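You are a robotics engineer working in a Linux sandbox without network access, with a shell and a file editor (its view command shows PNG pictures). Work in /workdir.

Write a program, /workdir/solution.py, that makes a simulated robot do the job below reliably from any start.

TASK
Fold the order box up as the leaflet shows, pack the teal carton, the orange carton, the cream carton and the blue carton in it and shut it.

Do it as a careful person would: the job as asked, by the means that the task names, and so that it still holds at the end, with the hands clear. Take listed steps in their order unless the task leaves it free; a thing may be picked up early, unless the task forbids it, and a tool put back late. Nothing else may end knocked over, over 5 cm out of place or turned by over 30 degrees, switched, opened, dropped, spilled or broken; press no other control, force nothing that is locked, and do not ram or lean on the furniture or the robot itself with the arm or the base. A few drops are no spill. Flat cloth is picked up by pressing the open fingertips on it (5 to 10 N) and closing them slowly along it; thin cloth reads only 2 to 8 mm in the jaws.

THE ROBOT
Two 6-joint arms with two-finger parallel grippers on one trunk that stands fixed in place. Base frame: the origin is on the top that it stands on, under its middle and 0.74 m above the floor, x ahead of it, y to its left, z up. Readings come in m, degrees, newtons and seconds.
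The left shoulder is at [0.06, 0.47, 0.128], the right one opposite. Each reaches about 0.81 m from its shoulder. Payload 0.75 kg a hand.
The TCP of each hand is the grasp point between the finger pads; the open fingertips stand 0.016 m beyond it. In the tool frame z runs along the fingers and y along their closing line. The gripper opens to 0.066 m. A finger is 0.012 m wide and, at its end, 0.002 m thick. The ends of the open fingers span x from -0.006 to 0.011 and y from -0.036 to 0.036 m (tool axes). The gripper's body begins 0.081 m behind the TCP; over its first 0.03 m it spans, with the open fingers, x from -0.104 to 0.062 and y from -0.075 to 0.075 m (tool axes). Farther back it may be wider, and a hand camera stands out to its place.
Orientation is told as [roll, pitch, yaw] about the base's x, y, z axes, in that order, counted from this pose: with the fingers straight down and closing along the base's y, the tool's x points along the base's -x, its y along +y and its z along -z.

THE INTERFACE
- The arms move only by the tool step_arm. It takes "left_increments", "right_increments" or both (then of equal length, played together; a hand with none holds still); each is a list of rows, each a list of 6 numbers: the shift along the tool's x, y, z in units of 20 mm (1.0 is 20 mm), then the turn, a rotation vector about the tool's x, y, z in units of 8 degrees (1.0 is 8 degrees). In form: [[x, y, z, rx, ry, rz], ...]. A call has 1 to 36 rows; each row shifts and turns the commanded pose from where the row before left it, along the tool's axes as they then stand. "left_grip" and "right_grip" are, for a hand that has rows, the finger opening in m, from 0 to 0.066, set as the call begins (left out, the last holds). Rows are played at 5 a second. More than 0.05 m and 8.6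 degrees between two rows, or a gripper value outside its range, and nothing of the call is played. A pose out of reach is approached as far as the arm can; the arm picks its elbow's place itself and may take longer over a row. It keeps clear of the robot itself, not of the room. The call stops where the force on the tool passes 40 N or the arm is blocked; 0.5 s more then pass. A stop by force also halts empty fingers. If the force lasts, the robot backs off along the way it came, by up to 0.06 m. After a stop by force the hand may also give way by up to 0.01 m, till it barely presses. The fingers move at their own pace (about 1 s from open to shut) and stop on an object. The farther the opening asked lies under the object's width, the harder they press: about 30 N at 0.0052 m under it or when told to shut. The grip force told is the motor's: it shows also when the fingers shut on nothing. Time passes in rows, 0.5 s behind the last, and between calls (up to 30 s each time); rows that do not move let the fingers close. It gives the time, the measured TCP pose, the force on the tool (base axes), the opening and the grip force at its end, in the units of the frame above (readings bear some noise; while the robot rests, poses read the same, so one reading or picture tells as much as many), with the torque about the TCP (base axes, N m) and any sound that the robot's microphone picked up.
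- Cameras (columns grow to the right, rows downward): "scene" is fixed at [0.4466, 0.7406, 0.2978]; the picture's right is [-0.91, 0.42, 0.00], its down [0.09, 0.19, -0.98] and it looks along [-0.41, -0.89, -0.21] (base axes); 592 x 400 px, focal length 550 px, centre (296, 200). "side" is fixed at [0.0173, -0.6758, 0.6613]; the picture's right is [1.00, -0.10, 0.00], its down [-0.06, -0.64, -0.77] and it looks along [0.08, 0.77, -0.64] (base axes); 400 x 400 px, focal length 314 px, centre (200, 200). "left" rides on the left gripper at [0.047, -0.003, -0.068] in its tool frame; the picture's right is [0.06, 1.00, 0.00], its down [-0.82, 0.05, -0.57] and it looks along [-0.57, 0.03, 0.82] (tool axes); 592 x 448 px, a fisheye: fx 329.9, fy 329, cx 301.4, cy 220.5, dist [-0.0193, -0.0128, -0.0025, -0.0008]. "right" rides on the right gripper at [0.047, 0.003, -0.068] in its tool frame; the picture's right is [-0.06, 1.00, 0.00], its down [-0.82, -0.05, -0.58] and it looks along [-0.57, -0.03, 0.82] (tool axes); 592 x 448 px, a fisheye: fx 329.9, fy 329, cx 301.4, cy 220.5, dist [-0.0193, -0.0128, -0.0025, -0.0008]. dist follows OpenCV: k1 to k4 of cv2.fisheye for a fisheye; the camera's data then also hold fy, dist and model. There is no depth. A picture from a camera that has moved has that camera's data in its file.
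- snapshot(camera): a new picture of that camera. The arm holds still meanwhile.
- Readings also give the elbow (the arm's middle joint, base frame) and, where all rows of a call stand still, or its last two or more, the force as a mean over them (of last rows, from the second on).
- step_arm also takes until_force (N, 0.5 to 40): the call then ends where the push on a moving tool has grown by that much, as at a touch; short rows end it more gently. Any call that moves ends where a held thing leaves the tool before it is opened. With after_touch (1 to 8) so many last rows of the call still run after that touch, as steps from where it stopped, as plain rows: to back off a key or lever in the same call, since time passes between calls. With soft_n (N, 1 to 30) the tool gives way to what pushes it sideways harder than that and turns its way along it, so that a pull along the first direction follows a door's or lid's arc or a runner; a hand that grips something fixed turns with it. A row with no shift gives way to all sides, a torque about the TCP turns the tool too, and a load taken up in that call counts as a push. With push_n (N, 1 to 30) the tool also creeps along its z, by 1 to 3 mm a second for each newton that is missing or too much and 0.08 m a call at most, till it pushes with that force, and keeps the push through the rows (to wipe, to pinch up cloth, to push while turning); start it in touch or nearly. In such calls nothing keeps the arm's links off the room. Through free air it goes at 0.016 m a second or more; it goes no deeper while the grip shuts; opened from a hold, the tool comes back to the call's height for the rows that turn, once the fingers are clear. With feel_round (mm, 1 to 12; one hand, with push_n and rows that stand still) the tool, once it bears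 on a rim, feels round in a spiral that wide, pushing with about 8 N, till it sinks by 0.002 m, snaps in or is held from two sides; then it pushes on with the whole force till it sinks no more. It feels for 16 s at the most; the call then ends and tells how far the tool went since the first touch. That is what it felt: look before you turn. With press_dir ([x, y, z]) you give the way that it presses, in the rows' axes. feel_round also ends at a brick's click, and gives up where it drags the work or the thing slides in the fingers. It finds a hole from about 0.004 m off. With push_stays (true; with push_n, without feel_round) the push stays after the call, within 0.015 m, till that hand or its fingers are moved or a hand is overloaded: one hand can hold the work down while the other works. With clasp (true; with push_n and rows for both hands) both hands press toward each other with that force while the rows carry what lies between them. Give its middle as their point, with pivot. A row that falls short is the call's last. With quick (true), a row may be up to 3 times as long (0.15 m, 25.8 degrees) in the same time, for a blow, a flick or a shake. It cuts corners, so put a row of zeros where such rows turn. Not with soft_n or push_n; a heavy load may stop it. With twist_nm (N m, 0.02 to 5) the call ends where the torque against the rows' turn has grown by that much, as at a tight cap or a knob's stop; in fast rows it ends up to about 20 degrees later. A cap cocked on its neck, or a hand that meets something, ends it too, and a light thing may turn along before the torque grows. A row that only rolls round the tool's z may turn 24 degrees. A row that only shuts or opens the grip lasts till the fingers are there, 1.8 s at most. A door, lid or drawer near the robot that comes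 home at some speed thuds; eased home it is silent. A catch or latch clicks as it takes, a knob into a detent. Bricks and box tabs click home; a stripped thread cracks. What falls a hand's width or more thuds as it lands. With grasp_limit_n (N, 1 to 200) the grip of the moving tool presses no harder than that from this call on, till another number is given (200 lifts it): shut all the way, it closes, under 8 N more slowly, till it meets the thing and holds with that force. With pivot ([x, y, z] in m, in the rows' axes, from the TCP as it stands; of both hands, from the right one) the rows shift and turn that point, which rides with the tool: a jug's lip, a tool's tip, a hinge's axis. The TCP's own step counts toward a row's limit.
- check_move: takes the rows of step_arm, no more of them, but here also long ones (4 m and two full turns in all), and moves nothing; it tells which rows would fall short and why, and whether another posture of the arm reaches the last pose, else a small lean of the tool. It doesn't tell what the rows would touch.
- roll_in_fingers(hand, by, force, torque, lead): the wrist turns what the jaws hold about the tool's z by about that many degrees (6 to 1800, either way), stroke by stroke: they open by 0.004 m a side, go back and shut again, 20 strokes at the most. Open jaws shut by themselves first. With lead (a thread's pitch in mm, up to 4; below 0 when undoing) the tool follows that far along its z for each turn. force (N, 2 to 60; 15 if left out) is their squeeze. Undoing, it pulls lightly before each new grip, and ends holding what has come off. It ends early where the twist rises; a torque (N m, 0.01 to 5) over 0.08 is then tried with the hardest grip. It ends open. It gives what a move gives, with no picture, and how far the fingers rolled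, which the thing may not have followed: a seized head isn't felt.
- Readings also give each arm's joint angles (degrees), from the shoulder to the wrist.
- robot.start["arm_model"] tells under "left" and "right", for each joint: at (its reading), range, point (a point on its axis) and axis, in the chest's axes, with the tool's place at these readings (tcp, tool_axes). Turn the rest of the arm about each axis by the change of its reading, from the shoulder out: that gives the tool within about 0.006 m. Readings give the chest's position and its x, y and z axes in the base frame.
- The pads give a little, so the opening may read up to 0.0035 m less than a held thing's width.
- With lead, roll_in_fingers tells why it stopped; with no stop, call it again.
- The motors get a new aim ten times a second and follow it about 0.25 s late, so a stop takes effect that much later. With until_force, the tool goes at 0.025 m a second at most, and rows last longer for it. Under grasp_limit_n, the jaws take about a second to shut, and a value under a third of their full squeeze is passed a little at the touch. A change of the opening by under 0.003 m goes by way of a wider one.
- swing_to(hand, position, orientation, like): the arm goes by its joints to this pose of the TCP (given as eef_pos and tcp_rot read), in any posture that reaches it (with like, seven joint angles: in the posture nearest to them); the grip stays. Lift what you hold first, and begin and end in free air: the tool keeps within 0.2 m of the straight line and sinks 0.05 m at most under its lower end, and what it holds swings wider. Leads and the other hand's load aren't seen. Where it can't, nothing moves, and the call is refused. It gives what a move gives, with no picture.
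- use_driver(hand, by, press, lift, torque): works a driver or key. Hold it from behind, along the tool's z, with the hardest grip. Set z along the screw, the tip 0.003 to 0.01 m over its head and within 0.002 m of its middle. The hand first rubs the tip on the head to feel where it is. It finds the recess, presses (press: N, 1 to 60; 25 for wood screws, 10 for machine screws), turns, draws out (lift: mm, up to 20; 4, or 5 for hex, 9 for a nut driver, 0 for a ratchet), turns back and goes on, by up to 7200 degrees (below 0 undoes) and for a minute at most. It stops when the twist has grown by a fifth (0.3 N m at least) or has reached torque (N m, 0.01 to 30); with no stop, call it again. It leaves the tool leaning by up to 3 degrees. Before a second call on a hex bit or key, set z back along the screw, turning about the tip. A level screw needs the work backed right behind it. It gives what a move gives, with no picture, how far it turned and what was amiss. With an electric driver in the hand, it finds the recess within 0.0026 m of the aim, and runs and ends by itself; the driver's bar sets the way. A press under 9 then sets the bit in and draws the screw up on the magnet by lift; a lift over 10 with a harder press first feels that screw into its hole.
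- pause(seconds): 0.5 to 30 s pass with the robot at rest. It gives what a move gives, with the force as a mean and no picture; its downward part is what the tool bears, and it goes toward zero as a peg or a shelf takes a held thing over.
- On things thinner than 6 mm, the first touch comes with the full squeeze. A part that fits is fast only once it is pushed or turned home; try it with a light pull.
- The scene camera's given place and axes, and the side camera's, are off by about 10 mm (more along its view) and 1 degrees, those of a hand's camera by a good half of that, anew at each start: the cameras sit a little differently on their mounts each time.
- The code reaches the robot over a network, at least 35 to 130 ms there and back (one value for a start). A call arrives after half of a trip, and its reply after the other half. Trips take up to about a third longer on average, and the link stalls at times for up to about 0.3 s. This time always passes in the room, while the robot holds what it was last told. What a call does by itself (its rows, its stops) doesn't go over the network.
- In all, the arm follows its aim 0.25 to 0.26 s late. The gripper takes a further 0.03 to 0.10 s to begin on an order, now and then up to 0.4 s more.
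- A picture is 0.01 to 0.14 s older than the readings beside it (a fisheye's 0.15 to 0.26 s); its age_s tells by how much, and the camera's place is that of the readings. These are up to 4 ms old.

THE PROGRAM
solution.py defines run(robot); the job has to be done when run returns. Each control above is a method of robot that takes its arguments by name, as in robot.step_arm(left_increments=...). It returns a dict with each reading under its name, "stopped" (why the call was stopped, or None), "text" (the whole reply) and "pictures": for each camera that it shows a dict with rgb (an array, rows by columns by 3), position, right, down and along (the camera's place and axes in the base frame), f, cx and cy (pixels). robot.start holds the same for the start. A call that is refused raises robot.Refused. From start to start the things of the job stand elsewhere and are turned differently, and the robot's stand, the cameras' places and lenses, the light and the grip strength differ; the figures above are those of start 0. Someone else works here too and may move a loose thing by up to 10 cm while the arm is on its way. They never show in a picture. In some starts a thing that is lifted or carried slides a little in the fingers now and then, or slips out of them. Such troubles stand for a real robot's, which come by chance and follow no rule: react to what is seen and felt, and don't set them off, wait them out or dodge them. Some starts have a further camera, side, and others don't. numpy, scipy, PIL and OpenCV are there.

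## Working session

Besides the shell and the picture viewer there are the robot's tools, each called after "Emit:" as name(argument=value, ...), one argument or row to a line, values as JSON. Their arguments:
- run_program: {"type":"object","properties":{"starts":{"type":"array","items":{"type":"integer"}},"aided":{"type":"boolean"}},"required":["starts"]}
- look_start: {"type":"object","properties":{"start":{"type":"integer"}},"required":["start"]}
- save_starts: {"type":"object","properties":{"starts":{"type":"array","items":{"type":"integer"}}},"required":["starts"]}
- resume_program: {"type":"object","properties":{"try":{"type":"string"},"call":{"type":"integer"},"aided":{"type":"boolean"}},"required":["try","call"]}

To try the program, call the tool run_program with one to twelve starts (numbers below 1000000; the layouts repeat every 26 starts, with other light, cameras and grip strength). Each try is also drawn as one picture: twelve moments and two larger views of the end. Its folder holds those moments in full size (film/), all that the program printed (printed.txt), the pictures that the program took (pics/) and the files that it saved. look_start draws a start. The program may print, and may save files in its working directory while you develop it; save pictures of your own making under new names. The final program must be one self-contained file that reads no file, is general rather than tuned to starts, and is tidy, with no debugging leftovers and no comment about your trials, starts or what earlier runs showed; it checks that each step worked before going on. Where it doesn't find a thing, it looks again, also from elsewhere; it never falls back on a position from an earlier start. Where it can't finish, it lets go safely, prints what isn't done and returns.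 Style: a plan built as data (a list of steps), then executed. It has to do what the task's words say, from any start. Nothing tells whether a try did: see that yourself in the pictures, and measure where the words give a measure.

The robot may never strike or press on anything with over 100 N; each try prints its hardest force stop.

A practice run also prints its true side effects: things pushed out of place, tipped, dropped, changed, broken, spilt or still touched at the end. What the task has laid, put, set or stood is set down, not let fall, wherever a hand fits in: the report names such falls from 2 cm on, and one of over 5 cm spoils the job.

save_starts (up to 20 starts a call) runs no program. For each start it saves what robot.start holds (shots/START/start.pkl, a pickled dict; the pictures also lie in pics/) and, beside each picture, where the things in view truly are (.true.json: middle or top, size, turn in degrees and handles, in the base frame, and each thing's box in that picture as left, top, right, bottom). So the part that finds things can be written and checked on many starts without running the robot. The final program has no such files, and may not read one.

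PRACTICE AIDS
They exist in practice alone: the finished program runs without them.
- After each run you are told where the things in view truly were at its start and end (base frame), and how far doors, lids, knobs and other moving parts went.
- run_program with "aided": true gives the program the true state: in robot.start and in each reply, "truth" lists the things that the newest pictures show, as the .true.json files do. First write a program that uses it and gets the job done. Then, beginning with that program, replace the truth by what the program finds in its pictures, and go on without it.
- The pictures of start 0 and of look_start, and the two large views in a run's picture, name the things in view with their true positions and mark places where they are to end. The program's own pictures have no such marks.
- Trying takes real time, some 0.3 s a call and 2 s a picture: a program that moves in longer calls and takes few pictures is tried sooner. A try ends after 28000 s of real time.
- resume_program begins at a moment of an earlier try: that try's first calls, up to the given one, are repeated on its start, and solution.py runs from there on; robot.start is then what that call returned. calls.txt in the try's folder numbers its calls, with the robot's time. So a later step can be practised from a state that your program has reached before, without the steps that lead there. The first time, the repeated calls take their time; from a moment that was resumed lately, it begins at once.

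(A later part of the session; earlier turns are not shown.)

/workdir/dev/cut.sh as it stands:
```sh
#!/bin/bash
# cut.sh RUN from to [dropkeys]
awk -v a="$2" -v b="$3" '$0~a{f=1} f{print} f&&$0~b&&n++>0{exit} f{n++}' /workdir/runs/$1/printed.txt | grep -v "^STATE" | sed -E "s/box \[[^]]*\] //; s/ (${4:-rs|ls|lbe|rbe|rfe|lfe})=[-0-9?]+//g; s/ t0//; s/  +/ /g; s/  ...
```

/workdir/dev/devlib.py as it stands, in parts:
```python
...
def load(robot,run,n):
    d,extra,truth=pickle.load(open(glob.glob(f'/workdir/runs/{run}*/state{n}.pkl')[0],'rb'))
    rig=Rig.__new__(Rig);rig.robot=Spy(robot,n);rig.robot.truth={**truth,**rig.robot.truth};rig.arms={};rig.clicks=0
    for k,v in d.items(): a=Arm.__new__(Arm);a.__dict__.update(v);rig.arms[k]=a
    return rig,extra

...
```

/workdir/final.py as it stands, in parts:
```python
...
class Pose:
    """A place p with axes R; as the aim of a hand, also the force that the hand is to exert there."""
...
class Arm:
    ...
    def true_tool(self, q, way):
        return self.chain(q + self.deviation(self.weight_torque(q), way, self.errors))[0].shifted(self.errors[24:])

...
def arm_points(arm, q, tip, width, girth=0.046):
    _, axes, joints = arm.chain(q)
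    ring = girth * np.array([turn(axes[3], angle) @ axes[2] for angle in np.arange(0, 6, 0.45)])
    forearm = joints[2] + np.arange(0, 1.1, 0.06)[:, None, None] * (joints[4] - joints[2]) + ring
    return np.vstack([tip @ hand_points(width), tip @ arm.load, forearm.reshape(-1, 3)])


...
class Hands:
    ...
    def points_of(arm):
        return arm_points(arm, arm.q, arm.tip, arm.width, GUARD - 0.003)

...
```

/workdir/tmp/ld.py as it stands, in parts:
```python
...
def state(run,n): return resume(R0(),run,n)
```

```bash
cd /workdir; cat tmp/ld.py; sed -n '468,478p' runs/059_start38/calls.txt; cat > tmp/t1.py <<'E'
import sys;sys.path[:0]=['dev','tmp']
from ld import *
j=state('059_start38',468)
L=dict(pickle.load(open('runs/059_start38/log.pkl','rb')))
for n in range(468,480):
    if n in L: print(n,*[(k,np.degrees(v['q']).round(),np.degrees(v['qc']).round(),v['F']) for k,v in L[n].items()])
l,r=j.arms
r.q=L[475]['right']['q'];r.width=0
oth=j.points_of(r)
a=L[475]['left']['q'];b=L[496]['left']['q'] if 496 in L else None
for t in np.linspace(0,1,21):
    q=a+(b-a)*t;tip=l.true_tool(q,l.way)@Pose(TIP);P=arm_points(l,q,tip,L[475]['left']['w'])
    d,i=cKDTree(oth).query(P);k=d.argmin()
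    print(round(t,2),np.degrees(q).round(),tip.p*1e3,round(d.min()*1e3),k,i[k],len(P))
q=L[476]['left']['q'];tip=l.true_tool(q,l.way)@Pose(TIP);P=arm_points(l,q,tip,L[475]['left']['w']);d,i=cKDTree(oth).query(P);k=d.argmin();print('stop',d.min(),k,i[k],tip.inv()@P[k]*1e3,r.tip.inv()@oth[i[k]]*1e3,FINGERS,len(BODY))
E
python3 tmp/t1.py
```

```text
import sys;sys.path.insert(0,'/workdir/dev')
from vlib import *
class R0:
    start={};Refused=Exception
def state(run,n): return resume(R0(),run,n)
468 796.0 s snapshot
469 797.7 s swing_to
470 801.7 s swing_to
471 802.6 s swing_to
472 803.7 s pause
473 803.8 s snapshot
474 806.2 s step_arm
475 807.0 s step_arm
476 810.0 s swing_to
477 811.2 s step_arm
478 812.0 s swing_to
469 ('left', array([  49.,   36.,   69., -137.,  -85.,  -17.]), array([  49.,   34.,   68., -137.,  -86.,  -16.]), array([ 2.2, -3.3, -4.3])) ('right', array([ 52.,   8., 105.,  29.,  60.,  97.]), array([ 52.,  11., 108.,  33.,  53.,  91.]), array([ 1. , -0.2, -4.7]))
470 ('left', array([  49.,   35.,   69., -137.,  -85.,  -17.]), array([  49.,   34.,   68., -137.,  -86.,  -16.]), array([ 2.6, -3.3, -4. ])) ('right', array([  46.,   -1.,  118., -135.,  -60.,  -10.]), array([ 52.,   7., 104.,  30.,  61.,  97.]), array([ 4.8,  6.7, -1.4]))
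471 ('left', array([  49.,   35.,   69., -137.,  -85.,  -17.]), array([  49.,   34.,   68., -137.,  -86.,  -16.]), array([ 1.8, -3.5, -2. ])) ('right', array([  50.,    9.,  117., -130.,  -52.,  -14.]), array([  45.,   -2.,  118., -135.,  -60.,  -10.]), array([-3.9, -5.6,  0.1]))
472 ('left', array([  49.,   35.,   69., -137.,  -85.,  -17.]), array([  49.,   34.,   68., -137.,  -86.,  -16.]), array([ 2.8, -2.8, -3.2])) ('right', array([  50.,    9.,  117., -130.,  -52.,  -14.]), array([  51.,    9.,  116., -130.,  -52.,  -15.]), array([-4.7, -6.1,  1.6]))
474 ('left', array([  49.,   35.,   69., -137.,  -85.,  -17.]), array([  49.,   34.,   68., -137.,  -86.,  -16.]), array([ 2.5, -3.2, -2.2])) ('right', array([  50.,   19.,  121., -118.,  -44.,  -32.]), array([  50.,   19.,  121., -118.,  -44.,  -32.]), array([ 1.1, -1.9,  8.1]))
475 ('left', array([  49.,   35.,   69., -137.,  -85.,  -17.]), array([  49.,   34.,   68., -137.,  -86.,  -16.]), array([ 2.5, -3.3, -2.2])) ('right', array([  50.,   18.,  120., -121.,  -45.,  -28.]), array([  50.,   16.,  120., -121.,  -46.,  -28.]), array([-0.8, -1.2, -5.8]))
476 ('left', array([ 66.,  20., 103., -51., -32.,  -6.]), array([  49.,   34.,   68., -137.,  -86.,  -16.]), array([-2. ,  7.2,  0.8])) ('right', array([  47.,   16.,  121., -123.,  -47.,  -30.]), array([  50.,   16.,  120., -121.,  -46.,  -28.]), array([ 2.5,  3. , -0.4]))
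477 ('left', array([ 63.,  20., 102., -55., -33.,  -7.]), array([ 65.,  19., 102., -51., -32.,  -6.]), array([ 1.5, -1.9, -5.9])) ('right', array([  47.,   16.,  121., -123.,  -47.,  -30.]), array([  47.,   16.,  121., -123.,  -47.,  -30.]), array([2.3, 2. , 0.2]))
478 ('left', array([ 63.,  20., 102., -55., -33.,  -7.]), array([ 63.,  20., 102., -55., -33.,  -7.]), array([-1.2,  1.2, -3. ])) ('right', array([  47.,   16.,  121., -123.,  -47.,  -30.]), array([  47.,   16.,  121., -123.,  -47.,  -30.]), array([ 2.2,  2.1, -0.1]))
479 ('left', array([ 63.,  20., 102., -55., -33.,  -7.]), array([ 63.,  19., 101., -55., -33.,  -7.]), array([-0.9,  0.6, -2.9])) ('right', array([  41.,    7.,  120., -131.,  -56.,  -24.]), array([  41.,    6.,  119., -131.,  -56.,  -23.]), array([ 0.1,  0.1, -5.4]))
0.0 [  49.   35.   69. -137.  -85.  -17.] [272.12  -0.47  98.3 ] 63 15 97 642
0.05 [  51.   34.   71. -123.  -83.  -16.] [234.34 -34.91 132.63] 38 5 97 642
0.1 [  53.   33.   73. -110.  -81.  -15.] [204.11 -63.69 172.84] 22 59 97 642
0.15 [ 55.  31.  75. -96. -79. -14.] [182.71 -86.59 216.27] 39 61 99 642
0.2 [ 57.  30.  78. -83. -77. -14.] [ 170.77 -103.73  260.13] 55 97 99 642
0.25 [ 59.  29.  80. -69. -75. -13.] [ 168.27 -115.44  301.6 ] 69 97 99 642
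0.3 [ 61.  28.  82. -56. -73. -12.] [ 174.49 -122.24  338.04] 88 99 99 642
0.35 [ 63.  26.  84. -42. -71. -11.] [ 188.08 -124.75  367.21] 101 301 574 642
0.4 [ 65.  25.  87. -29. -69. -11.] [ 207.19 -123.61  387.36] 106 301 574 642
0.45 [ 67.  24.  89. -15. -67. -10.] [ 229.6  -119.43  397.35] 109 301 574 642
0.5 [ 69.  22.  91.  -2. -65.  -9.] [ 252.89 -112.78  396.73] 111 301 574 642
0.55 [ 71.  21.  93.  12. -62.  -8.] [ 274.6  -104.1   385.74] 111 301 574 642
0.6 [ 73.  20.  96.  25. -60.  -8.] [292.48 -93.73 365.25] 111 301 588 642
0.65 [ 75.  19.  98.  39. -58.  -7.] [304.56 -81.94 336.7 ] 102 325 99 642
0.7 [ 77.  17. 100.  52. -56.  -6.] [309.35 -68.93 301.97] 88 323 99 642
0.75 [ 79.  16. 102.  66. -54.  -5.] [305.88 -54.86 263.21] 78 323 99 642
0.8 [ 81.  15. 105.  79. -52.  -5.] [293.79 -39.89 222.71] 79 323 98 642
0.85 [ 83.  13. 107.  93. -50.  -4.] [273.27 -24.23 182.7 ] 75 49 99 642
0.9 [ 85.  12. 109. 106. -48.  -3.] [245.04  -8.12 145.23] 62 49 97 642
0.95 [ 87.  11. 111. 120. -46.  -2.] [210.29   8.14 112.02] 65 59 97 642
1.0 [ 89.   9. 114. 133. -44.  -2.] [170.55  24.16  84.38] 96 59 97 642
stop 0.006776347714839846 49 93 [  7. -28.  -7.] [ -14.67  -75.   -117.  ] 88 288
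```

```bash
cd /workdir; W=260 dev/cut.sh 059_start34 '^## .* fold the right side' '^## 201' xx | grep -v '^ look' | head -40
```

```text
## 131 fold the right side up 92.0 rfe=-29 rs=91 rbe=-29 lfe=-25 ls=90 lbe=-25
 use room 19 r c0 [ 96 -104 34] z[-0. 0. -1.] x[-0. -1. -0.] q5 69 || l c8 [ 0 40 3] z[-0.3 -0.6 -0.7] x[ 0.9 -0.5 -0. ] q5 55
 see135 glance sh2.29 am33 e(-0.2,1.2,-0.0)
 !! 138 ["left hand out of reach, approached as far as the arm can: row 1 (row 1: the arm would meet the robot's body; short by 0.011 m and 1.0 degrees)"]
turn the right front ear in: a move was cut short: out of reach
 !! 139 ["left hand out of reach, approached as far as the arm can: row 2 (row 2: the arm would meet the robot's body; short by 0.006 m and 0.0 degrees)"]
 see153 look sh2.21 am148 e(-0.8,0.4,-0.2)
## 153 turn the right front ear in 92.0 rfe=-29 rs=91 rbe=-29 lfe=-25 ls=90 lbe=-25
 use room 19 r c0 [ 96 -104 34] z[-0. 0. -1.] x[-0. -1. -0.] q5 69 || l c8 [ 0 40 3] z[-0.3 -0.6 -0.7] x[ 0.9 -0.5 -0. ] q5 55
 see156 glance sh2.29 am40 e(-1.0,0.5,-0.3)
 !! 159 ["left hand out of reach, approached as far as the arm can: row 1 (row 1: the arm would meet the robot's body; short by 0.008 m and 1.0 degrees)"]
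turn the right front ear in: a move was cut short: out of reach
 !! 160 ["left hand out of reach, approached as far as the arm can: row 2 (row 2: the arm would meet the robot's body; short by 0.01 m and 0.0 degrees)"]
 see174 look sh2.21 am165 e(-1.4,0.2,-0.3)
## 174 turn the right front ear in 92.0 rfe=-29 rs=91 rbe=-29 lfe=-25 ls=90 lbe=-25
 shift [ 216. -128.] 93 -> [240. -20.] 110 5
 use room 20 r c0 [-97 0 28] z[ 0. 0. -1.] x[0. 1. 0.] q5 51
 see177 glance sh1.94 am44 e(-1.8,0.3,-0.4)
 see184 look sh2.01 am41 e(-2.5,-0.0,-0.3)
 use room 20 l c0 [ 96 -104 34] z[-0. 0. -1.] x[0. 1. 0.] q5 61 || r c5 [ 0 170 3] z[ 0.2 -0.1 -1. ] x[-0.5 -0.9 -0. ] q5 33
 see187 glance sh2.13 am29 e(2.1,-0.7,-0.2)
 see192 glance sh2.13 am41 e(-0.0,-0.6,-0.3)
194 ear l at[ 85 -33 32] e[-0.1 1.4 -2.2] F[-8 0 -2] w2.6 g21.0 | r at[ 0 171 4] e[-1.5 1.6 0.2] F[ 1 -2 17] w0.0 g16.5 110.0 rfe=156 rs=88 rbe=-29 lfe=-25? ls=89? lbe=-25?
 see201 look sh2.06 am92 e(-0.5,0.5,-0.0)
## 201 turn the right front ear in 110.0 rfe=87 rs=89 rbe=-29? lfe=-25? ls=89? lbe=-25?
```

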